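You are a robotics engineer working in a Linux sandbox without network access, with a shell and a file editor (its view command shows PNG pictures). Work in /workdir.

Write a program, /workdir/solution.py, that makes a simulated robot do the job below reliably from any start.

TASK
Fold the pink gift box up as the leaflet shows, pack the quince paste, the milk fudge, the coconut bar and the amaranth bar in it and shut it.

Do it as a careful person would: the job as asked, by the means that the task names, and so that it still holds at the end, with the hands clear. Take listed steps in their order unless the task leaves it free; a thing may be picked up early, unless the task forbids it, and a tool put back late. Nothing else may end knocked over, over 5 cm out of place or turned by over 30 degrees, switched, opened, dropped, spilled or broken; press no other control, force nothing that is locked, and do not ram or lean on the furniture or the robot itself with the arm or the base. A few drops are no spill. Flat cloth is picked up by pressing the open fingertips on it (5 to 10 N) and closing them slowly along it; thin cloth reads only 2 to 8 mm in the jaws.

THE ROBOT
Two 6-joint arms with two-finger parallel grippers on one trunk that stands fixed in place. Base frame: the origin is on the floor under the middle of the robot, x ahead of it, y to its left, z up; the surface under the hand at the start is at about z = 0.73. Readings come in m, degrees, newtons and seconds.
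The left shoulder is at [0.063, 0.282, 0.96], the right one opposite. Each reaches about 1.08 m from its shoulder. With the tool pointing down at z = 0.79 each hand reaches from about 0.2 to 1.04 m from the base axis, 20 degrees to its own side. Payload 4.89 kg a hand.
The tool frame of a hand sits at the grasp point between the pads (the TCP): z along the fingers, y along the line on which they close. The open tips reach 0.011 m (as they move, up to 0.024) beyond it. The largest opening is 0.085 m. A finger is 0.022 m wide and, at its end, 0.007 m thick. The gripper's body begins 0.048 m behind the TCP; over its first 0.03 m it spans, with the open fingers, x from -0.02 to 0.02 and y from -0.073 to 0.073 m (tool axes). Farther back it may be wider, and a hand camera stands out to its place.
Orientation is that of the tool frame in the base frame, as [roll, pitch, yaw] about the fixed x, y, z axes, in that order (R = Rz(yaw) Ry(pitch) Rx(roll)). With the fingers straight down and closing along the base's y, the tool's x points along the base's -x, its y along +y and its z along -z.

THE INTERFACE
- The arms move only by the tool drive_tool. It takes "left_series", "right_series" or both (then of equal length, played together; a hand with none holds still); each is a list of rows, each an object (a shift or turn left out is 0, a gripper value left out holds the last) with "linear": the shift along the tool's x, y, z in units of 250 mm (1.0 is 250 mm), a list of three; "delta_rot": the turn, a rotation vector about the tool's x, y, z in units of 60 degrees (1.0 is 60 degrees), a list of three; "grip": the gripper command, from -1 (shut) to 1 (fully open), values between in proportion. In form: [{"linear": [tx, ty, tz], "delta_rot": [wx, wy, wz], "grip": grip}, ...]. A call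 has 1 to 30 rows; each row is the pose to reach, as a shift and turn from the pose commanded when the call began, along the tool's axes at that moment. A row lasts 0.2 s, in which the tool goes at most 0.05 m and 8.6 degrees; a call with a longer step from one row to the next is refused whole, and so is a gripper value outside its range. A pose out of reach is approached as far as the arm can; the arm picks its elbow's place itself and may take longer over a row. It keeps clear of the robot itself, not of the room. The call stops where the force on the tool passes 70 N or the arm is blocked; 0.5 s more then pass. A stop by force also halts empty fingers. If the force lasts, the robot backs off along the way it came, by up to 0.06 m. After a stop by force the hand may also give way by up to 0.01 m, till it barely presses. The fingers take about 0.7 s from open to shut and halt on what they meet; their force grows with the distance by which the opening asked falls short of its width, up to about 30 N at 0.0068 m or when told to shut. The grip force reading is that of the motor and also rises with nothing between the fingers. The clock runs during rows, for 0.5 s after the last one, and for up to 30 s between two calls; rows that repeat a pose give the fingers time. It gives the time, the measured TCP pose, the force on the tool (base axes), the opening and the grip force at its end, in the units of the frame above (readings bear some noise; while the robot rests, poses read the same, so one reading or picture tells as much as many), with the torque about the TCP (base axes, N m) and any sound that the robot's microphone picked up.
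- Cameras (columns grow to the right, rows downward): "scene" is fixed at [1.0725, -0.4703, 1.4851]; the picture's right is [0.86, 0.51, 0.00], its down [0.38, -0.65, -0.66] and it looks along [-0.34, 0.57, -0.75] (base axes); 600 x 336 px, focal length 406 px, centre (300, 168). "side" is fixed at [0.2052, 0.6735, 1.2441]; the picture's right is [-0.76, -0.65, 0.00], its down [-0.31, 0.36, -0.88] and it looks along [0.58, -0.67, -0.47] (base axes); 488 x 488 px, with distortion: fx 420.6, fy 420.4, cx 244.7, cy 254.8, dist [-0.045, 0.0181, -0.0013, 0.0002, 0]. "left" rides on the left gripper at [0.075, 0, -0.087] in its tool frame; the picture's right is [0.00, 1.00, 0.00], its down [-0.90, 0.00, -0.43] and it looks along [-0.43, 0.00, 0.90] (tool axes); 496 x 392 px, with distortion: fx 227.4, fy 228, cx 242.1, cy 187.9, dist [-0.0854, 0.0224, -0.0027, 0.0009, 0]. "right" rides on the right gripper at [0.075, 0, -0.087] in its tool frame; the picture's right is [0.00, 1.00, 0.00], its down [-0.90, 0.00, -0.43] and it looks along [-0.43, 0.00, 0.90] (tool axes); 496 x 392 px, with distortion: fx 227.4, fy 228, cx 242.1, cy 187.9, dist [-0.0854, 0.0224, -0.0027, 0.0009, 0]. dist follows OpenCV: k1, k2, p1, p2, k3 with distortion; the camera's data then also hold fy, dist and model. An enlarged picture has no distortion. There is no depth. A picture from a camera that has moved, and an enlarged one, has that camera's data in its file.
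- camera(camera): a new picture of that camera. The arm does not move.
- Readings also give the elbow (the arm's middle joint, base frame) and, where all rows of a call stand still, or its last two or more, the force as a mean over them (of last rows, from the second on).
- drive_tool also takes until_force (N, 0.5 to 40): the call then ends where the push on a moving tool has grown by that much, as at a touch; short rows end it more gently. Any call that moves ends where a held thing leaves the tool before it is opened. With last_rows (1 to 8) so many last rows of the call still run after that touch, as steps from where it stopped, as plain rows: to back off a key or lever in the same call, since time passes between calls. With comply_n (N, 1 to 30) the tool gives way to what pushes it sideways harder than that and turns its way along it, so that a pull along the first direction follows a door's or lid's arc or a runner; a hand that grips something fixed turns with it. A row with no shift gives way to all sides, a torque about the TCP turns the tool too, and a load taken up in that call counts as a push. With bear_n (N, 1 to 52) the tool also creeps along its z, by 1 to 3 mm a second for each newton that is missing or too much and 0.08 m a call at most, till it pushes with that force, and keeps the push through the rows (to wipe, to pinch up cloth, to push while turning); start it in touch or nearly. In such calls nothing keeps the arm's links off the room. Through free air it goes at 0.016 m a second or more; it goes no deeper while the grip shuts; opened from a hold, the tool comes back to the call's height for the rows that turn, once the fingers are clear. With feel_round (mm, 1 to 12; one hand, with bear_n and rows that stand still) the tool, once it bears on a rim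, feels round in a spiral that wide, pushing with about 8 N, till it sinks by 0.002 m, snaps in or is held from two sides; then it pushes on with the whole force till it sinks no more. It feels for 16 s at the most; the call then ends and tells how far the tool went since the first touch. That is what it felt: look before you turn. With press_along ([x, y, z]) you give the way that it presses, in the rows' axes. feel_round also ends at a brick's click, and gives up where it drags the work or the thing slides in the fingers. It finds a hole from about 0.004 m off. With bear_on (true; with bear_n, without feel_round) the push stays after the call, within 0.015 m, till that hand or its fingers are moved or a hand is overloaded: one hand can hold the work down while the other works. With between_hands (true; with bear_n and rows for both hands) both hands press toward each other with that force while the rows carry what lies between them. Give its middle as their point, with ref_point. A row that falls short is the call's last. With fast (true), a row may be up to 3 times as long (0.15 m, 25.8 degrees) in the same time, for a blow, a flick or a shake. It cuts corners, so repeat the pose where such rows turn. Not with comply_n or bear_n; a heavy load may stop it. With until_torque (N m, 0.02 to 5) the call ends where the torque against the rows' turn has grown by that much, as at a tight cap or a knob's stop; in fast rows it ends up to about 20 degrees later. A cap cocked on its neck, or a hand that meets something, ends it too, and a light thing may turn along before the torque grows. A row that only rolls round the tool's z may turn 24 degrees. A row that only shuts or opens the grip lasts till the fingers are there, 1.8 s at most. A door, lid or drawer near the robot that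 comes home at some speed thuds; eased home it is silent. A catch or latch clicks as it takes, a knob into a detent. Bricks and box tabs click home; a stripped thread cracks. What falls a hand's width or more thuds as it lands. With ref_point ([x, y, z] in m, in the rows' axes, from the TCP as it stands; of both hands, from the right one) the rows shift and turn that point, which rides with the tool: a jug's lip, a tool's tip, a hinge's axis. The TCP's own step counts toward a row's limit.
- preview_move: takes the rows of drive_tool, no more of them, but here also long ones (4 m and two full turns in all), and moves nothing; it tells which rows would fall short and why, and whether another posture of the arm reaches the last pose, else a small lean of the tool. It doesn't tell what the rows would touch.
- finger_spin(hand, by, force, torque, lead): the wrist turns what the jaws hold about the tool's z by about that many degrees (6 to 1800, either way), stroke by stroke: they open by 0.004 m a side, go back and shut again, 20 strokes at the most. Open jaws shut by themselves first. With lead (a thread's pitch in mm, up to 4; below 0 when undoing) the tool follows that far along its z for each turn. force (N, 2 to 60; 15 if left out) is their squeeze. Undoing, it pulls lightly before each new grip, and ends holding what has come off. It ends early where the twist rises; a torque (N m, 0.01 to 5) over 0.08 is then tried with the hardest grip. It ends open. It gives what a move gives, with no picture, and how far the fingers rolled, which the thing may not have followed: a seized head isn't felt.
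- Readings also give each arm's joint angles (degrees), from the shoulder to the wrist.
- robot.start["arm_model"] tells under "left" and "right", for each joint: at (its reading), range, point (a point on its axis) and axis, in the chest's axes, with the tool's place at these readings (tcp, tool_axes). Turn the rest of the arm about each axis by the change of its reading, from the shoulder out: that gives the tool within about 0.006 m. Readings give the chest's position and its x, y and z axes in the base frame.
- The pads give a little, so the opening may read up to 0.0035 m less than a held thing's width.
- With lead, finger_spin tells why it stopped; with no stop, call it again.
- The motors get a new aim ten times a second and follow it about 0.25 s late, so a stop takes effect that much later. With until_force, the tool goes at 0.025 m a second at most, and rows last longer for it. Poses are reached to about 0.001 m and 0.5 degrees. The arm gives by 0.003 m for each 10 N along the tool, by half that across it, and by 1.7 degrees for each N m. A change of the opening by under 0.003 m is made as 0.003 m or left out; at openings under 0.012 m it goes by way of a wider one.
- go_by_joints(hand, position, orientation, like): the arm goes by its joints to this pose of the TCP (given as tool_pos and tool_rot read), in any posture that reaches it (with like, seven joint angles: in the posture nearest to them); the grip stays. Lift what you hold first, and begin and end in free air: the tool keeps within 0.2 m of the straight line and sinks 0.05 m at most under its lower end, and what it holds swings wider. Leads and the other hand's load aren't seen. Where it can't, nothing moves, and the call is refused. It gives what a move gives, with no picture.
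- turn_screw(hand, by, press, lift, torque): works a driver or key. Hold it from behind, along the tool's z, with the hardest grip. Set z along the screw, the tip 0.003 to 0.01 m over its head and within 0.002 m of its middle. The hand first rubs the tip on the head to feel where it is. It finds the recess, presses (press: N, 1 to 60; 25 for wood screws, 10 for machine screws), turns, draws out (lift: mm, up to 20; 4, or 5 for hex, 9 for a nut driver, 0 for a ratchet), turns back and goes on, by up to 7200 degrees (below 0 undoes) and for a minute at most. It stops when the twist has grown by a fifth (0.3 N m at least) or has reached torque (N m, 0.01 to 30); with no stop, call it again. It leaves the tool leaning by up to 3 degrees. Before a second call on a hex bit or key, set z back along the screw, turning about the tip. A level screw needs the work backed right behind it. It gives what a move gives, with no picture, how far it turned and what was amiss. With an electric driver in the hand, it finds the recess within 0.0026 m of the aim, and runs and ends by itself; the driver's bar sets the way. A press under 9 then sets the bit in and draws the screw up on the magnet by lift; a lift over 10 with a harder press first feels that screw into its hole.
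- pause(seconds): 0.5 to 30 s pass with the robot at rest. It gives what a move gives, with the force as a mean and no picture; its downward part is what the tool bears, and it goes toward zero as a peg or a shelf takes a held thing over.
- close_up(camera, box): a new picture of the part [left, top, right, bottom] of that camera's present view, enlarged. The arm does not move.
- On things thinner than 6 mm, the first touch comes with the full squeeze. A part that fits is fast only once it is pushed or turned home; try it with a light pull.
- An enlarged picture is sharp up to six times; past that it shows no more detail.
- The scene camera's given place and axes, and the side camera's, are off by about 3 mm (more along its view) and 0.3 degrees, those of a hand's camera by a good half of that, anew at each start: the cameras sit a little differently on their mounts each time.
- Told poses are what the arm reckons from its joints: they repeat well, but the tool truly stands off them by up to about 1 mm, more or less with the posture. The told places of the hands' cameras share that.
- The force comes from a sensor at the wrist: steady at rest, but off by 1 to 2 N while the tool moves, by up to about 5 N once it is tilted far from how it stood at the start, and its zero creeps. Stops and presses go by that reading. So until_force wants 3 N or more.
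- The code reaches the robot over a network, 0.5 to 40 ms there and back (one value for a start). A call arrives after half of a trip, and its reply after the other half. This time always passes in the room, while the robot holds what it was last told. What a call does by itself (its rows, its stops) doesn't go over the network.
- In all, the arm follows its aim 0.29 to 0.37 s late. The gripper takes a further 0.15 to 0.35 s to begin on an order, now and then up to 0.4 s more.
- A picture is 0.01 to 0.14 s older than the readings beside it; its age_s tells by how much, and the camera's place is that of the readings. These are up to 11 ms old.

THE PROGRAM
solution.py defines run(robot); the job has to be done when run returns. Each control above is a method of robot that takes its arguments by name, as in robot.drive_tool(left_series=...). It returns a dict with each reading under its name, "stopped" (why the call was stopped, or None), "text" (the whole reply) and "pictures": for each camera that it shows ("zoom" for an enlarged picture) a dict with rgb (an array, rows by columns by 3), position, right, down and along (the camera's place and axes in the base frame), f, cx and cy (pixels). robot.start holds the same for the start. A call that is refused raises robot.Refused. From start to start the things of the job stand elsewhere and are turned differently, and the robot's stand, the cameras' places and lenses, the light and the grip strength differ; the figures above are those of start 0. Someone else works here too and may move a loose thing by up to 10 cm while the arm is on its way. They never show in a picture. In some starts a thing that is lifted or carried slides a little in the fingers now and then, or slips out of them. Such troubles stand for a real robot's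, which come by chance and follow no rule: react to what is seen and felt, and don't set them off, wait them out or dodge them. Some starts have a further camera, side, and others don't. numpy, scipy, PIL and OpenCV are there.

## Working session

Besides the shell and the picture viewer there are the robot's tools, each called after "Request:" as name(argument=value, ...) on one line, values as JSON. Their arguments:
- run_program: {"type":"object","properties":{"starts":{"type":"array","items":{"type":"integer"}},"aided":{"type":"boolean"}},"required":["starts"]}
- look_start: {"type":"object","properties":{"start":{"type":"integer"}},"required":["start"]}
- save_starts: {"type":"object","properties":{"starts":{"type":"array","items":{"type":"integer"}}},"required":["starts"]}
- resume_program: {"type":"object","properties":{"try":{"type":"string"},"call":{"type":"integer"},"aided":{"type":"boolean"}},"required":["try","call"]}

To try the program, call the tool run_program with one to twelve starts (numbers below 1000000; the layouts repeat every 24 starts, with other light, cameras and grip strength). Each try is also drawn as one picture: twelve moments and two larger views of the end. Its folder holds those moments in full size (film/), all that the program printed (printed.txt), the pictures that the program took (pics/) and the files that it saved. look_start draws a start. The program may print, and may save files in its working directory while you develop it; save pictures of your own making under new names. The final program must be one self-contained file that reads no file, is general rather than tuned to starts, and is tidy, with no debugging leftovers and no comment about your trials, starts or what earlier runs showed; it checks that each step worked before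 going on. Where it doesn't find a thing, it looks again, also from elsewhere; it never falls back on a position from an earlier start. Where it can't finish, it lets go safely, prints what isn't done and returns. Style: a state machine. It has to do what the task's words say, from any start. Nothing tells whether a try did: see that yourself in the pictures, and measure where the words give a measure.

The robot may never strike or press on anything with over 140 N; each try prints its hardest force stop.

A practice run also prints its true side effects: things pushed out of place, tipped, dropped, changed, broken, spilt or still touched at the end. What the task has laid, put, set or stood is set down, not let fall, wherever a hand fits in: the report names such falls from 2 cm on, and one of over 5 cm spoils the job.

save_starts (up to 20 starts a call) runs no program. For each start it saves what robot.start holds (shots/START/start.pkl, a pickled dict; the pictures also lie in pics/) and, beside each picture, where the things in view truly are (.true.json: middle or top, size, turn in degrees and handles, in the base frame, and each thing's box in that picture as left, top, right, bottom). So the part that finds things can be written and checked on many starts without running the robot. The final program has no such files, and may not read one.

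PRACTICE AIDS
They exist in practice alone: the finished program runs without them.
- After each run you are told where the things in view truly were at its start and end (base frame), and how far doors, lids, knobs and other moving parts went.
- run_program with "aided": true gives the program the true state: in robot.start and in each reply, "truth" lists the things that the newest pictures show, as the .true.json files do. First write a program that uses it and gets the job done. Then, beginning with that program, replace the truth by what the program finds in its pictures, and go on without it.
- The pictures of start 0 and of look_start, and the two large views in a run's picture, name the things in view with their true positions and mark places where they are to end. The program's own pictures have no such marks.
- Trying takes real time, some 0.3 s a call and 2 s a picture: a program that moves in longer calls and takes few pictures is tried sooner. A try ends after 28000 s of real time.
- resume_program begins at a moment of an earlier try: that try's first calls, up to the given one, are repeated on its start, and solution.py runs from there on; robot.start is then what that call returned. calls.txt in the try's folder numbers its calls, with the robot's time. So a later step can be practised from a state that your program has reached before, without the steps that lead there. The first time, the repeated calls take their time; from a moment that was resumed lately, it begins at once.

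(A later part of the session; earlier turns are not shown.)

View /workdir/tmp/a.png

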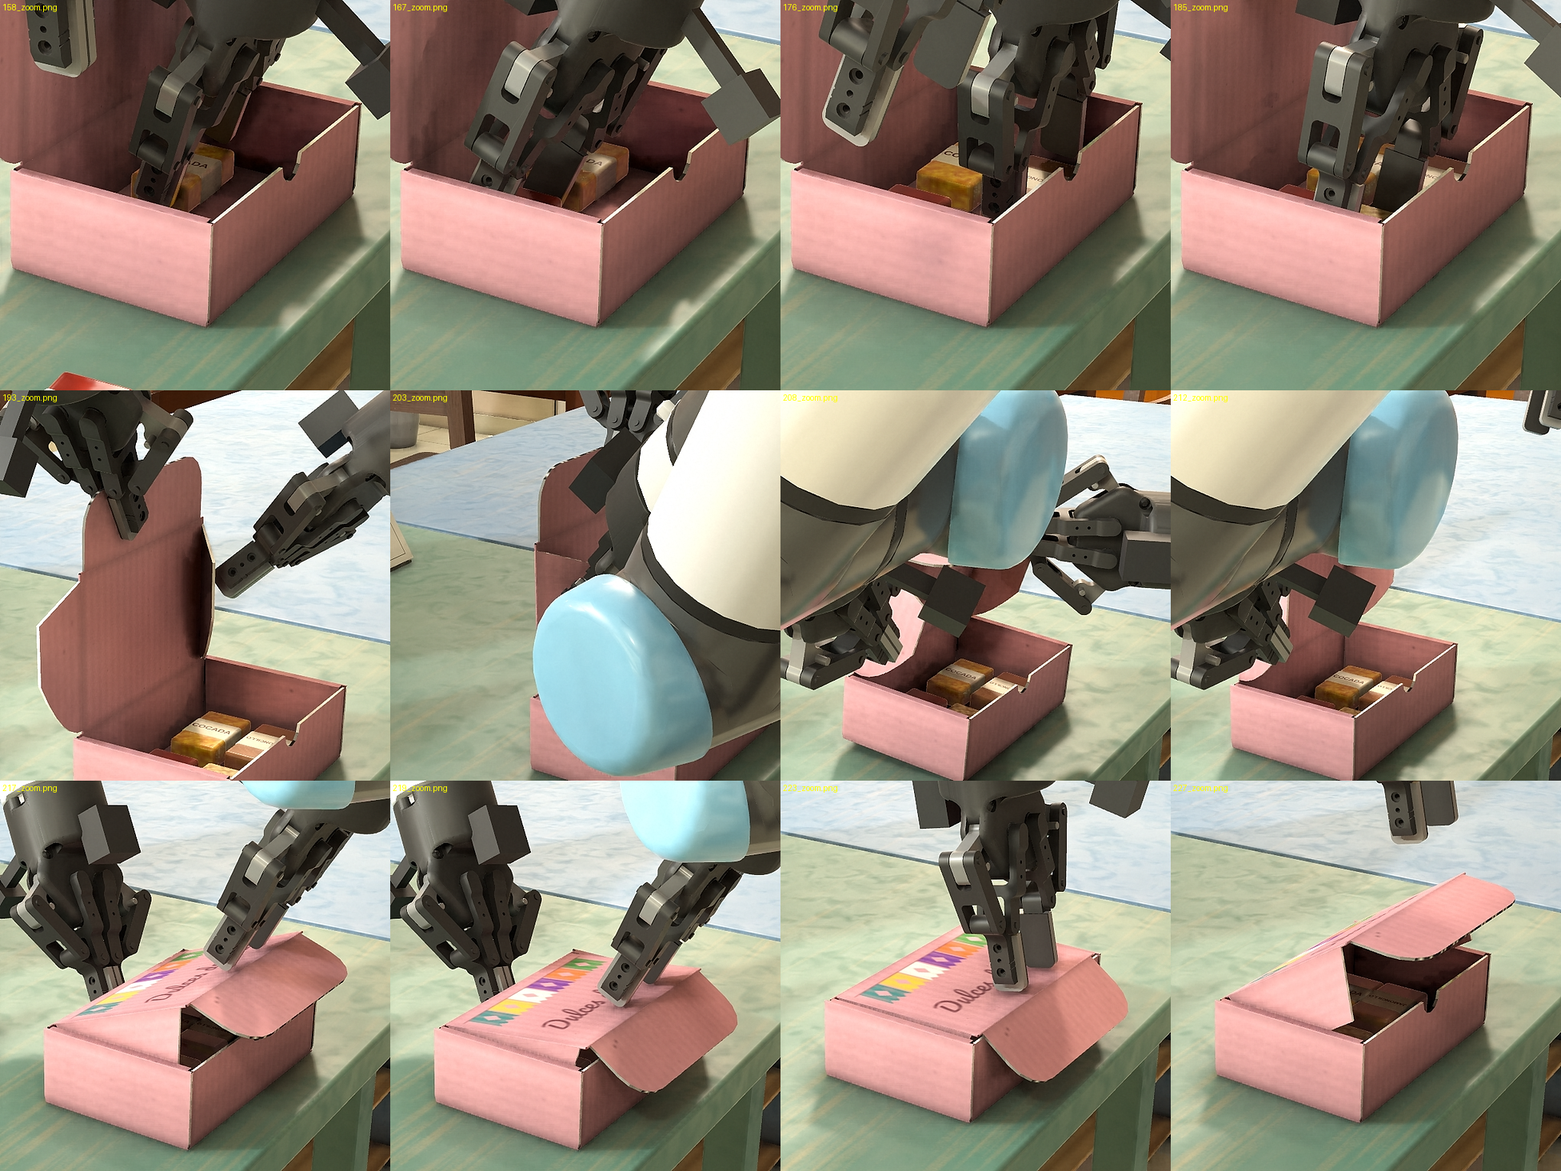

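```bash
cd /workdir; ls; ls dev src; cat src/a_core.py
```

```text
__pycache__
dev
pics
runs
shots
solution.py
src
start0
tmp
dev:
b.sh
chk.py
dbg.py
e1.py
e10.py
e11.py
e12.py
e2.py
e3.py
e4.py
e5.py
e6.py
e7.py
e8.py
e9.py
f1.py
f2.py
f3.py
geo.py
last.sh
lib0.py
lib1.py
mont.py
r.py
vis0.py

src:
a_core.py
import math

import cv2
import numpy as np
from scipy.spatial.transform import Rotation

HANDS = ("left", "right")
OPENING = 85.0
UP = np.array([0.0, 0.0, 1.0])
DOWN = -UP


def sin(degrees):
    return math.sin(math.radians(degrees))


def cos(degrees):
    return math.cos(math.radians(degrees))


def unit(vector):
    vector = np.asarray(vector, float)
    return vector / np.linalg.norm(vector)


def turn(axis, degrees):
    return Rotation.from_rotvec(unit(axis) * math.radians(degrees)).as_matrix()


def heading(degrees):
    return np.array([cos(degrees), sin(degrees), 0.0])


def wrapped(degrees, period=360.0):
    return (degrees + period / 2) % period - period / 2


def attitude(tilt, toward, camera):
    """Tool axes: fingers down, camera at azimuth `camera`, then leant by `tilt` toward azimuth `toward`."""
    x = heading(camera)
    return turn(heading(toward + 90), tilt) @ np.column_stack([x, np.cross(DOWN, x), DOWN])


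def tip_reach(width):
    """How far (mm) the fingertips stand out beyond the TCP at an opening."""
    return math.sqrt(58.0 ** 2 - (width / 2 - 5) ** 2) - 33.7


def tip_corners(axes, width):
    """The outer corners of the fingertips, from the middle between them."""
    half = width / 2 + 6.5
    return np.array([(x, y, 0.0) for x in (-11, 11) for y in (-half, half)]) @ axes.T


class Arms:
    """Drives the hands through waypoints (position in m, axes, opening in mm or None) of the base frame."""

    def __init__(self, robot):
        self.robot = robot
        self.reading = robot.start
        self.aim = {hand: self.pose(hand) for hand in HANDS}

    def pose(self, hand):
        angles = self.reading[hand + "_tool_rot"]
        return np.array(self.reading[hand + "_tool_pos"], float), Rotation.from_euler("xyz", angles, True).as_matrix()

    def force(self, hand):
        return np.array(self.reading[hand + "_ft_force"], float)

    def width(self, hand):
        return self.reading[hand + "_gripper_width"] * 1000

    def settle(self, *hands):
        """In free air the measured pose is the commanded one."""
        for hand in hands:
            self.aim[hand] = self.pose(hand)

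    def _steps(self, hand, way, stride, swing):
        position, axes = self.aim[hand]
        steps = []
        for goal, goal_axes, width in way:
            rotation = Rotation.from_matrix(axes.T @ goal_axes).as_rotvec()
            need = max(np.linalg.norm(goal - position) * 1000 / stride, math.degrees(np.linalg.norm(rotation)) / swing)
            count = max(1, math.ceil(need - 1e-9))
            for share in np.arange(1, count + 1) / count:
                steps.append((position + (goal - position) * share,
                              axes @ Rotation.from_rotvec(rotation * share).as_matrix(), width))
            position, axes = goal, goal_axes
        return steps

    def _rows(self, hand, steps):
        position, axes = self.aim[hand]
        rows = []
        for goal, goal_axes, width in steps:
            row = {"linear": (axes.T @ (goal - position) / 0.25).tolist(),
                   "delta_rot": (Rotation.from_matrix(axes.T @ goal_axes).as_rotvec(degrees=True) / 60).tolist()}
            if width is not None:
                row["grip"] = float(np.clip(2 * width / OPENING - 1, -1, 1))
            rows.append(row)
        return rows

    def move(self, ways, stride=45.0, swing=8.0, **options):
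        """Plays one way for each hand named; returns why the move was stopped, or None."""
        steps = {hand: self._steps(hand, way, stride, swing) for hand, way in ways.items()}
        length = max(map(len, steps.values()))
        for series in steps.values():
            series += [series[-1]] * (length - len(series))
        for first in range(0, length, 30):
            part = {hand: series[first:first + 30] for hand, series in steps.items()}
            rows = {hand + "_series": self._rows(hand, series) for hand, series in part.items()}
            self.reading = self.robot.drive_tool(**rows, **options)
            if self.reading["stopped"]:
                self.settle(*ways)
                return self.reading["stopped"]
            for hand, series in part.items():
                self.aim[hand] = series[-1][:2]
        return None

    def fly(self, ways, **options):
        """A move that ends in free air."""
        stopped = self.move(ways, **options)
        self.settle(*ways)
        return stopped

    def bear(self, hand, newtons, stay=False):
        """Presses the hand straight down on what is just under it."""
        position, axes = self.aim[hand]
        options = {"bear_on": True} if stay else {}
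        self.move({hand: [(position, axes, None)] * 8}, bear_n=newtons, press_along=(axes.T @ DOWN).tolist(), **options)
        self.settle(hand)

    def grip(self, hand, width):
        self.move({hand: [(*self.aim[hand], width)]})

    def wait(self, seconds):
        self.reading = self.robot.pause(seconds=seconds)

    def raised(self, hand, mm, width=None):
        position, axes = self.aim[hand]
        return position + UP * mm / 1000, axes, width


class BoxFrame:
    """The box's own frame, in mm: X to its right, Y toward its lid, Z up from the table.

    With side = -1 everything is mirrored, so that one description serves both hands."""

    def __init__(self, origin, yaw, side=1):
        self.origin, self.yaw, self.side = np.asarray(origin, float), yaw, side
        self.axes = turn(UP, yaw) @ np.diag([side, 1.0, 1.0])
        self.worker, self.holder = HANDS[::-1] if side > 0 else HANDS

    def facing(self, side):
        return BoxFrame(self.origin, self.yaw, side)

    def to_base(self, point):
        return self.origin + np.asarray(point, float) @ self.axes.T / 1000

    def from_base(self, point):
        return (np.asarray(point, float) - self.origin) @ self.axes * 1000

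    def tips(self, point, lean, width=0.0):
        """The waypoint that puts the middle between the fingertips at a point."""
        axes = self.axes @ attitude(*lean) @ np.diag([1.0, self.side, 1.0])
        return self.to_base(point) - axes[:, 2] * tip_reach(width) / 1000, axes, width

    def corner(self, point, lean, push=DOWN, width=0.0):
        """The waypoint that puts at a point the corner or edge of the fingertips that leads along `push`."""
        corners = tip_corners(attitude(*lean), width)
        lead = corners @ unit(push)
        return self.tips(np.asarray(point, float) - corners[lead > lead.max() - 0.3].mean(0), lean, width)

    def touching(self, point, lean, push, width=0.0):
        """The waypoint at which the fingertips, centred over a point of a face, just touch it along `push`."""
        push = unit(push)
        return self.tips(np.asarray(point, float) - push * (tip_corners(attitude(*lean), width) @ push).max(), lean, width)
```

```bash
cd /workdir; cat dev/dbg.py; cat dev/f1.py; cat dev/f2.py
```

```text
# ---------------------------------------------------------------- development only
np.set_printoptions(suppress=True,linewidth=200)
LOG=[]
def print(*a):
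    LOG.append(' '.join(str(x) for x in a))
    open('log.txt','w').write('\n'.join(LOG)+'\n')
def dproject(pic,P):
    d=np.asarray(P,float)-np.asarray(pic['position'])
    z=d@np.asarray(pic['along'])
    x=d@np.asarray(pic['right'])/z; y=d@np.asarray(pic['down'])/z
    return np.stack([pic['cx']+pic['f']*x,pic['cy']+pic.get('fy',pic['f'])*y],-1)
def tangles(tr,full=False):
    o=[]
    for t in tr:
        if t['name']=='pink gift box': o.append(f"box {t['centre'][0]*1000:.0f},{t['centre'][1]*1000:.0f},{t['centre'][2]*1000-730:.0f},{t['yaw']:.0f}"+(f" t{t['tilt']}" if t['tilt'] else ''))
        elif 'now' in t and t['name'].startswith('pink') and (full or abs(t['now'])>0.25): o.append(''.join(w[0] for w in t['name'][14:].split())+'=%g'%t['now'])
    return ' '.join(o)
class Dbg:
    def __init__(s,arms,box): s.a=arms; s.box=box; s.cams={}; s.T={}
    def show(s,tag='',hands=HANDS,box=None):
        a=s.a; b=box or s.box; r=a.reading
        o=f"[{r['time']:.1f}] {tag}"
        for h in hands:
            p,R=a.pose(h)
            o+=f" | {h[0]} t={np.round(b.from_base(p+R[:,2]*tip_reach(a.width(h))/1000),1)} e={np.round((p-a.aim[h][0])@b.axes*1000,1)} F={np.round(a.force(h)@b.axes,1)}"+(f" w={a.width(h):.1f}/{r[h+'_grip_force']}" if a.width(h)>1 else '')
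        extra=[l for l in r['text'].split('\n') if not l.startswith(('left_','right_','chest','time','stopped')) and 'joints allow' not in l]
        for t in r.get('truth',[]): s.T[t['name']]=t
        print(o,tangles(r.get('truth',[])),r['stopped'] or '',*extra)
    def pic(s,cam):
        r=s.a.robot.camera(camera=cam)
        for t in r.get('truth',[]): s.T[t['name']]=t
        print('    pic',cam,tangles(r.get('truth',[]))); return r['pictures'][cam]
    def peek(s,P,half=0.1,cam='side',box=None):
        if cam not in s.cams or cam in HANDS: s.cams[cam]=s.a.robot.camera(camera=cam)['pictures'][cam]
        pic=s.cams[cam]; p=(box or s.box).to_base(P)
        u,v=dproject(pic,p); h=half*pic['f']/((p-pic['position'])@pic['along']); H,W=pic['rgb'].shape[:2]
        r=s.a.robot.close_up(camera=cam,box=[int(max(0,u-h*W/H)),int(max(0,v-h)),int(min(W,u+h*W/H)),int(min(H,v+h))])
        for t in r.get('truth',[]): s.T[t['name']]=t
        print('    peek',tangles(r.get('truth',[])))
    def now(s,n): return s.T.get('pink gift box '+n,{}).get('now')
    def state(s,*a,**k): pass
    def draw(s): pass
    def locate(s,b,cam='side'):
        """box frame from the truth"""
        A=[];B=[]; s.T={}
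        for P in ((-60,0,10),(60,0,10)): s.peek(P,0.1,cam,b)
        piv={'front wall':(0,-53.4),'back wall':(0,53.4),'left outer wall':(-85.85,0),'right outer wall':(85.85,0)}
        for n,t in s.T.items():
            if n=='pink gift box': A.append((0,0));B.append(t['centre'][:2]); yaw=t['yaw']
            elif n[14:] in piv and n.startswith('pink'): A.append(piv[n[14:]]);B.append(t['pivot'][:2])
        A=np.array(A)/1000;B=np.array(B); p=A-A.mean(0);q=B-B.mean(0)
        th=math.degrees(math.atan2((p[:,0]*q[:,1]-p[:,1]*q[:,0]).sum(),(p*q).sum())) if len(A)>2 else yaw
        c=B.mean(0)-turn(UP,th)[:2,:2]@A.mean(0); print('    located',np.round(c*1000,1),round(th,1),len(A))
        return BoxFrame((*c,0.73),th,b.side)
BACK_WALL_PATH = (
    (10, 7, 121, 61, (52, 5, -90), 10), (18, 14, 121, 61, (52, 8, -90), 10), (27, 21, 121, 60, (52, 15, -90), 9),
    (36, 28, 120, 59, (52, 25, -90), 7), (45, 35, 118, 58, (52, 38, -90), 4), (55, 42, 115, 58, (52, 50, -90), 0),
    (60, 35, 70, 58, (52, 55, -90), 0), (68, 26, 25, 58, (52, 55, -90), 0), (78, 22, 3, 58, (52, 55, -90), 0))
def on_back(b, wall, lid, along, x, lean, gap=0):
    angle = wall + lid if along > 0 else wall
    push = np.array([0, -sin(angle), cos(angle)])
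    point = np.array([x, 53.4 + 52.4 * cos(wall) + along * cos(angle), 0.8 + 52.4 * sin(wall) + along * sin(angle)])
    return b.corner(point - push * (0.8 + gap), lean, push + (-0.05, 0, 0))
def back_wall(a,b,d):
    W,H=b.worker,b.holder
    tilt=(46,-110,-110); under=(52,5,-90); up=(-.3,0,1)
    a.fly({H:[b.corner((-20,-65,90),tilt),b.corner((-20,-65,10),tilt)],W:[b.corner((130,228,120),under,up),b.corner((100,228,22),under,up)]})
    a.move({H:[b.corner((-20,-64,-11),tilt)]},stride=5); d.show('pitched')
    a.fly({W:[b.corner((62,226,19),under,up)]},stride=20)
    a.move({H:[b.corner((-20,-65,10),tilt)]},stride=8); a.fly({H:[b.corner((-20,-8,18),tilt),b.corner((-20,-8,6),tilt)]}); a.bear(H,25,True); d.peek((0,70,90),0.14); d.show('held')
    a.move({W:[on_back(b,*k) for k in BACK_WALL_PATH]},stride=30); d.show('78',[W])
    def at(w,gap=0): return on_back(b,w,0,-8,np.interp(w,(90,150),(56,50)),(np.interp(w,(105,145),(52,42)),55,np.interp(w,(100,145),(-90,-45))),gap)
    a.move({W:[at(w) for w in (90,105,120,135,147,158)]},stride=30); a.wait(5); d.peek((0,30,70),0.14); d.show('top',[W])
    a.fly({W:[at(w) for w in (135,115,95)]+[at(80,12)]},stride=30); d.show('rest',[W])
    a.fly({W:[b.tips((130,110,90),(45,40,-90)),b.tips((170,40,140),(30,0,-90))]})
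def hold(a,b,x,y,lean,via=()):
    H=b.holder
    a.fly({H:list(via)+[b.corner((x,y,25),lean),b.corner((x,y,6),lean)]}); a.bear(H,25,True)
def lift(a,h,mm=12):
    a.settle(h); a.fly({h:[a.raised(h,mm)]},stride=12)
def front_wall(a,b,d):
    W,H=b.worker,b.holder
    def at(t,r=42,x=35):
        n=np.array([0,sin(t),cos(t)])
        return b.corner(np.array([x,-53.4-r*cos(t),0.8+r*sin(t)])-0.8*n,(np.interp(t,(90,150),(35,12)),-70,-70),n if t>40 else (0,1,.3))
    lift(a,H); hold(a,b,-40,12,(25,180,-90))
    a.fly({W:[b.corner((100,-150,100),(35,-70,-70)),b.corner((35,-125,-25),(35,-70,-70),(0,1,.3))]})
    d.peek((0,-20,30),0.12)
    a.move({W:[at(t) for t in (-35,-20,0,15,30,45,60,75,90,105,120,135,146,156)]},stride=20); a.wait(5); d.show('front top')
    a.fly({W:[at(t) for t in (135,115,95,75)]},stride=25); d.show('front rest',[W])
def ear_at(b,end,t,lean,r=34,low=7):
    n=np.array([-sin(t),-end*cos(t),0]); z=low-tip_corners(attitude(*lean),0)[:,2].min()
    return b.touching(np.array([83.4+r*cos(t),end*(53.4-r*sin(t)),z])-0.8*n,lean,n)
def front_ear(a,b,d):
    W=b.worker
    def at(t,low=7): return ear_at(b,-1,t,(18,t-90,-90),low=low,r=32)
    a.fly({W:[at(-45,75),at(-45)]})
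    a.move({W:[at(t) for t in np.linspace(-45,160,12)]},stride=30); a.wait(5); d.show('front ear',[W])
    a.fly({W:[at(t) for t in (135,110,90,72)]+[at(72,80)]},stride=30); d.show('rest',[W])
def back_ear(a,b,d):
    W=b.worker
    K=np.array([(-20,52,45,-105),(0,52,30,-118),(20,52,15,-118),(40,51,-3,-118),(60,45,-20,-112),(80,38,-25,-105),(120,38,-30,-105),(160,34,-40,-95)])
    def at(t,low=7): return ear_at(b,1,t,[np.interp(t,K[:,0],K[:,i]) for i in (1,2,3)],low=low,r=32)
    a.fly({W:[b.tips((190,20,100),(45,20,-90)),b.tips((170,95,30),(52,45,-105)),at(-40)]})
    d.peek((60,40,30),0.12)
    a.move({W:[at(t) for t in np.linspace(-40,160,14)]},stride=30); a.wait(5); d.show('back ear',[W]); d.peek((60,40,30),0.12)
    a.fly({W:[at(t) for t in (140,120,100,85,70)]+[b.tips((150,0,80),(40,-20,-100))]},stride=30); d.show('rest',[W])
def side_wall(a,b,d,cam='scene'):
    W=b.worker; Y=-6
    pk=lambda:d.peek((80,0,40),0.1,cam,b)
    def finger(x,y,z,lean,w):
        """middle of the inner fingertip's end at (x, y, z)"""
        across=attitude(*lean)[:,1]; across=across*np.sign(across[0])
        return b.tips(np.array([x,y,z])+across*(w/2+3.2),lean,w)
    def lift_at(t):
        rho=np.interp(t,(0,60),(104,92)); lean=(35,np.interp(t,(25,80),(-25,-10)),-90)
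        return finger(85.85+rho*cos(t)+4*sin(t),np.interp(t,(25,80),(-43,Y)),0.8+rho*sin(t)-4*cos(t),lean,np.interp(t,(25,70),(0,54)))
    L=(35,-25,-90); d.state('outer*','top*','inner*')
    a.fly({W:[finger(210,-62,70,L,0),finger(205,-62,-13,L,0)]}); d.show('under',[W],b)
    a.move({W:[lift_at(t) for t in (-5,0,12,25,34,43,52,61,70,80,90)]},stride=20); pk(); d.show('90',[W],b)
    def over(p,s=40):
        lean=(np.interp(p,(0,60,115),(35,20,3)),np.interp(p,(0,65),(-10,0)),-90)
        return finger(85.3-s*sin(p)+3*cos(p),Y,52.8+s*cos(p)+2*sin(p),lean,54)
    d.state('outer*','top*','inner*','fear*','bear*')
    a.move({W:[over(p) for p in (10,25,40,55,70,85)]},stride=15); pk(); d.show('85',[W],b)
    a.move({W:[over(100,43),over(112,46),finger(38,Y,28,(0,0,-90),54)]+[b.tips((87.5-w/2,Y,z),(0,0,-90),w) for w,z in ((46,26),(40,22),(34,16),(28,10),(22,8),(22,8))]},stride=6); d.show('astride',[W],b)
    a.move({W:[b.tips((82.5,Y,8),(0,0,-90),10)[:2]+(0,)]*5}); pk(); d.show('shut',[W],b)
    seat(a,b,d)
    d.state(outer_=90,top_=90,inner_=90)
def seat(a,b,d,cam='side'):
    W=b.worker; Y=-6
    pk=lambda:d.peek((80,0,40),0.1,cam,b)
    a.move({W:[b.tips((83.4,Y,8),(0,0,-90),14)]*2}); d.show('eased',[W],b)
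    a.fly({W:[b.tips((83.4,Y,62),(0,0,-90),14)]},stride=25)
    a.fly({W:[b.tips((83,Y,58),(0,0,-90),0)]*2}); pk()
    a.bear(W,15); d.show('pressed',[W],b)
    a.fly({W:[b.tips((83,Y,75),(0,0,-90),0)]}); pk()
def upright(a,b,d,lid=18):
    W=b.worker; d.state('back','lid','flap','wing*')
    a.fly({W:[b.tips((190,-20,100),(40,10,-90)),b.tips((180,130,80),(50,40,-90)),on_back(b,75,-20,25,55,(52,50,-90),8)]})
    a.move({W:[on_back(b,w,l,25,55,(52,50,-90)) for w,l in ((80,-16),(92,-12),(92,lid))]},stride=8); a.wait(3); d.peek((0,40,70),0.13); d.show('lid pushed',[W],b)
    a.fly({W:[on_back(b,80,-16,25,55,(52,50,-90),6)]},stride=8); d.show('rest',[W],b); d.state(back=86,lid=-6)
    a.fly({W:[b.tips((180,130,80),(50,40,-90)),b.tips((190,-20,100),(40,10,-90))]}); d.peek((0,0,50),0.13)
PINCH=(28,180,180)
def pinch(a,b,d,x=-32):
    H=b.holder
    a.fly({H:[b.tips((x-60,-60,130),PINCH,30),b.tips((x-19,-56,66),PINCH,30),b.tips((x,-56,30),PINCH,30)]}); d.state('front')
    a.move({H:[b.tips((x,-53.4,30),PINCH,2)[:2]+(0,)]*3}); d.show('pinched',[H],b); d.state(front=90)
def unpinch(a,b,d,x=-32):
    H=b.holder; d.state('front')
    a.grip(H,24); a.fly({H:[b.tips((x-19,-55,66),PINCH,24),b.tips((x-110,-60,120),PINCH,24)]}); d.state()
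def slide(a,b,d,n,x=-32):
    H=b.holder; d.state(*'front back lid flap fearR fearL bearR bearL outerR outerL topR topL innerR innerL wingR wingL'.split())
    a.move({H:[n.tips((x,-53.4,30),PINCH,2)[:2]+(0,)]},stride=15); d.box=n; d.show('slid',[H],n); d.state()
    return n
```

```bash
cd /workdir; cat dev/f3.py; cat dev/r.py; cat dev/b.sh; cat dev/chk.py; cat dev/last.sh
```

```text
def pack(a,b,d,side,y,place,yaw):
    b=b.facing(side); W=b.worker; d.box=b
    tilt=20 if y>0 else 6
    s=BoxFrame((*place,0.73),b.yaw+wrapped(yaw-b.yaw,180),side); L=(tilt,-90,-90)
    a.fly({W:[b.tips((210,-20,140),(10,0,-90),82),s.tips((0,-20,130),L,82),s.tips((0,0,40),L,82)]}); a.fly({W:[s.tips((0,0,8),L,82)]},stride=16)
    a.move({W:[s.tips((0,0,8),L,58)[:2]+(55,)]}); d.show('gripped',[W],s)
    def over(x,yy,z,roll):
        p,R,_=b.tips((x,yy,z),L,58); Q=turn(b.axes[:,1],-roll*side); c=b.to_base((x,yy,z))
        return c+Q@(p-c),Q@R,None
    a.fly({W:[a.raised(W,110),over(210,-20,120,0),over(120,-35,110,0),over(35,y-25,100,6),over(35,y,50,11)]}); d.show('carried',[W],b)
    a.fly({W:[over(35,y,8+1.6+5.5+0.7,11)]},stride=14); d.show('down',[W],b)
    a.grip(W,63); d.peek((0,0,20),0.1)
    a.fly({W:[over(28,y-5,60,11),over(40,y-25,120,0),over(170,-50,140,0)]})
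TOP=(0,0,180)
def hold_lid(a,b,d,x=-22):
    H=b.holder; L=(30,180,180); d.state('flap')
    a.fly({H:[b.tips((-150,30,240),L,40),b.tips((x-28,55,225),L,40),b.tips((x,55,172),L,40)]})
    a.move({H:[b.tips((x,54.5,172),L,2)[:2]+(0,)]*3}); d.show('lid held',[H],b)
def free_lid(a,b,d,x=-22):
    H=b.holder; L=(30,180,180); d.state('flap')
    a.grip(H,30); a.fly({H:[b.tips((x-28,55,225),L,30),b.tips((-170,10,220),(25,180,-130),30)]})
def wing(a,b,d,top=146):
    W=b.worker; d.state('wing*','flap')
    K=np.array([(-30,50,40,-90),(0,50,30,-90),(60,50,-10,-90),(110,50,-40,-90),(150,50,-60,-90)])
    def at(t,r=30):
        lean=[np.interp(t,K[:,0],K[:,i]) for i in (1,2,3)]; n=np.array([-sin(t),-cos(t),0])
        return b.touching(np.array([77.8+r*cos(t),54-r*sin(t),116])-0.8*n,lean,n)
    a.fly({W:[b.tips((190,20,150),(45,20,-90)),b.tips((170,95,125),(50,40,-90)),at(-30)]})
    a.move({W:[at(t) for t in np.linspace(-30,top,12)]},stride=30); a.wait(5); d.peek((40,40,120),0.13); d.show('wing',box=b)
    a.fly({W:[at(t) for t in (125,100,80,65)]+[b.tips((170,0,130),(45,-10,-90))]},stride=30); d.show('rest',[W],b); d.state('flap',wing_=86)
def flap(a,b,d,x=-22,top=100):
    H=b.holder; p,R,_=b.tips((x,54.5,172),(30,180,180),2); c=b.to_base((0,54.5,157.7)); d.state('flap')
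    def at(t,w=None,out=0):
        Q=turn(b.axes[:,0]*b.side,t); return c+Q@(p+UP*out/1000-c),Q@R,w
    a.move({H:[at(t) for t in np.linspace(0,top,9)]}); a.wait(4); d.peek((0,30,120),0.15); d.show('flap',[H],b)
    a.move({H:[at(t) for t in np.linspace(top,66,4)]}); a.grip(H,30); d.state(flap=66)
    a.fly({H:[at(66,30,50),b.tips((-170,-40,220),(25,180,-130),30)]}); d.peek((0,30,120),0.15)
def shut(a,b,d):
    W,H=b.worker,b.holder; B=(35,120,100); d.state('lid','flap','wingR','wingL','back')
    a.fly({H:[b.tips((-170,110,200),(30,150,150),0),b.tips((-30,110,70),B,0),b.corner((-10,55,25),B,(0,-1,0))]}); d.show('backed',[H],b)
    w=38
    def ridge(l): return np.array([0,53.4-104.5*sin(l),53.2+104.5*cos(l)])
    def by_front(l,f,tilt,gap=0,s=29):
        along=np.array([0,-sin(l+f),cos(l+f)]); out=np.array([0,cos(l+f),sin(l+f)]); across=np.array([0,cos(tilt),sin(tilt)])
        lift=max(0,6.5*across@out)
        return b.tips(ridge(l)+s*along+out*(0.8+gap+lift)+across*w/2,(tilt,-90,-90),w)
    def by_back(l,tilt,u=73):
        out=np.array([0,cos(l),sin(l)]); across=np.array([0,cos(tilt),sin(tilt)])
        return b.tips(np.array([0,53.4-u*sin(l),53.2+u*cos(l)])+out*(0.8+max(0,-6.5*across@out))-across*w/2,(tilt,-90,-90),w)
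    a.fly({W:[b.tips((120,-30,240),(15,-60,-90),w),by_front(0,62,15,35),by_front(0,62,15,6)]})
    a.move({W:[by_front(*k) for k in ((3,68,15),(15,74,18),(30,82,22),(45,92,26),(55,104,28))]},stride=15); d.peek((0,0,70),0.13); d.show('55',[W],b)
    a.move({W:[by_front(*k) for k in ((61,112,28),(65,110,28),(69,106,28))]},stride=6); d.peek((0,0,70),0.13); d.show('69',[W],b)
    a.fly({H:[b.tips((-30,110,70),B,0),b.tips((-170,110,200),(30,150,150),0)]})
    a.move({W:[by_back(*k) for k in ((71,20),(75,8),(81,-4),(87,-10),(91.5,-12))]},stride=8); a.wait(4); d.peek((0,0,50),0.13); d.show('shut',[W],b)
    a.fly({W:[a.raised(W,100)]}); a.wait(5); d.peek((0,0,50),0.13)
def run(robot):
    a=Arms(robot); b=BoxFrame((0.592,-0.0297,0.73),-90.03,1); d=Dbg(a,b)
    d.state(front=90,back=88,lid=2,fearR=90,bearR=90,fearL=90,bearL=90,outerR=90,topR=90,innerR=90,outerL=90,topL=90,innerL=90)
    a.fly({'right':[b.tips((190,-40,140),(10,0,-90))]})
    b=slide(a,b,d,BoxFrame((0.66,-0.03,0.73),-90.03,1)); unpinch(a,b,d); a.fly({'left':[b.tips((-190,-40,160),(10,180,-90))]})
    pack(a,b,d,1,24.5,(0.983,-0.207),64)
    pack(a,b,d,-1,24.5,(0.608,0.176),96)
    pack(a,b,d,1,-16.5,(0.85,-0.24),-138)
    pack(a,b,d,-1,-16.5,(0.685,0.267),85)
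    d.box=b
    hold_lid(a,b,d); wing(a,b,d); free_lid(a,b,d)
    b=d.box=b.facing(-1)
    hold_lid(a,b,d); wing(a,b,d); flap(a,b,d)
    shut(a,b,d)
#!/bin/bash
cd /workdir; cat src/a_core.py dev/dbg.py "$@" > solution.py; python3 -m py_compile solution.py && echo built; date
"""dry run of solution.py against the offline geometry"""
import sys; sys.path.insert(0,'/workdir/dev'); sys.path.insert(0,'/workdir')
import geo, numpy as np, builtins, importlib.util
from scipy.spatial.transform import Rotation as Rot
spec=importlib.util.spec_from_file_location('sol','/workdir/solution.py'); S=importlib.util.module_from_spec(spec); spec.loader.exec_module(S)
S.print=lambda *a:None
LIM=float(sys.argv[1]) if len(sys.argv)>1 else 6
class Fake:
    def __init__(s):
        s.p={'left':np.array([.5,.2,.95]),'right':np.array([.5,-.3,.95])}; s.R={h:S.attitude(0,0,180) for h in s.p}; s.w={h:0. for h in s.p}; s.t=0
        s.ang={}; s.active=(); s.box=None; s.q={h:None for h in s.p}; s.start=s.read(); s.n=0; s.shots=[]
    def read(s):
        r={'time':s.t,'stopped':None,'text':'','pictures':{}}
        for h in s.p: r.update({h+'_tool_pos':s.p[h].copy(),h+'_tool_rot':Rot.from_matrix(s.R[h]).as_euler('xyz',degrees=True),h+'_ft_force':[0,0,0],h+'_ft_torque':[0,0,0],h+'_gripper_width':s.w[h]/1000,h+'_grip_force':0})
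        return r
    def tool(s,h):
        B=S.turn(S.UP,s.box.yaw); R=B.T@s.R[h]
        return (B.T@(s.p[h]-s.box.origin)*1000+R[:,2]*geo.reach(s.w[h]),R,s.w[h])
    def drive_tool(s,**kw):
        s.n+=1; ser={h:kw[h+'_series'] for h in s.p if h+'_series' in kw}; p0=dict(s.p);R0=dict(s.R); worst={}
        F=geo.frames(s.ang); C={n:(geo.samples(n)@F[n][0].T+F[n][1])[::2] for n in geo.PAN if n not in s.active and np.abs(F[n][0]-np.eye(3)).max()>1e-6}
        def note(k,v,i):
            if v<worst.get(k,(1e9,))[0]: worst[k]=(v,i)
        N=len(next(iter(ser.values())))
        for i in range(N):
            pa=dict(s.p);Ra=dict(s.R); pb={};Rb={}
            for h,rows in ser.items():
                row=rows[i]; pb[h]=p0[h]+R0[h]@np.array(row['linear'])*0.25; Rb[h]=R0[h]@Rot.from_rotvec(np.array(row['delta_rot'])*60,degrees=True).as_matrix()
                if 'grip' in row: s.w[h]=(row['grip']+1)*42.5
            k=max(1,int(max(np.linalg.norm(pb[h]-pa[h]) for h in ser)/0.012))
            for j in range(1,k+1):
                for h in ser: s.p[h]=pa[h]+(pb[h]-pa[h])*j/k; s.R[h]=Ra[h]@Rot.from_rotvec(Rot.from_matrix(Ra[h].T@Rb[h]).as_rotvec()*j/k).as_matrix()
                for h in ser:
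                    tip,R,w=s.tool(h); G=geo.gboxes(w)
                    for n,P in C.items():
                        Q=(P-tip)@R
                        if np.abs(Q[:,:2]).max(1).min()>120: continue
                        for g,lo,hi in G: note((h[0],n),geo.sdist(Q,lo,hi).min()-0.8,(i,g))
                    for g,P in geo.gpts(w):
                        Q=(P@R.T+tip)@S.turn(S.UP,s.box.yaw).T+s.box.origin*1000
                        xe,ye=s.edge
                        d=np.minimum(np.maximum(xe-Q[:,0],Q[:,2]-730),np.maximum(Q[:,1]-ye,Q[:,2]-733)).min()
                        if d<(0 if g in('pad','sup') else 99): note((h[0],'table'),d,(i,g))
            b=geo.between(s.tool('left'),s.tool('right')); note(('both',''),b[0]-6,(i,b[1],b[2]))
            for h in ser:
                q=geo.ARM[h].ik(s.p[h],s.R[h],s.q[h])
                if q is None: note((h[0],'IK'),-1,(i,))
                else: s.q[h]=q
        s.t+=0.2*N+0.5
        bad=[f"{k[0]}:{k[1]} {v[0]:.0f}{v[1]}" for k,v in worst.items() if v[0]<LIM]
        if bad:
            import traceback
            fr=[f for f in traceback.extract_stack() if f.filename.endswith('solution.py') and f.name not in('move','fly','grip','bear','run')]
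            print(f"{s.n} {'/'.join(f'{f.name}:{f.lineno}' for f in fr)} N={N}",'; '.join(bad).replace("'",''))
        return s.read()
    def pause(s,seconds): s.t+=seconds; return s.read()
fake=Fake(); fake.edge=(570,-339)
class D:
    def __init__(s,a,box): s.box=box
    @property
    def box(s): return fake.box
    @box.setter
    def box(s,b): fake.box=b
    def show(s,*a,**k): pass
    def peek(s,*a,**k): pass
    def pic(s,*a,**k): pass
    def now(s,n): return 90
    def locate(s,b,*a): return b
    def state(s,*active,**ang):
        m=lambda n:n.replace('*','R' if fake.box.side>0 else 'L').replace('_','R' if fake.box.side>0 else 'L')
        fake.active=[m(n) for n in active]; fake.ang.update({m(k):v for k,v in ang.items()})
    def draw(s): fake.shots.append(geo.draw(fake.ang,[fake.tool(h) for h in fake.p]))
S.Dbg=D
S.run(fake); print('calls',fake.n,'time',round(fake.t))
if fake.shots:
    import cv2; cv2.imwrite('/workdir/tmp/b.png',np.vstack(fake.shots))
#!/bin/bash
# usage: last.sh [cols] [scale] [skip first n pictures]
d=$(ls -d /workdir/runs/* | sort | tail -1)
echo $d; date
cut -c1-${W:-260} $d/log.txt; tail -n 20 $d/printed.txt
f=$(ls $d/pics/*.png | grep -v /000_ | grep -E "${G:-zoom|left|right}" | tail -n ${N:-12})
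[ -n "$f" ] && python3 /workdir/dev/mont.py ${1:-4} ${2:-1} $f
exit 0
```

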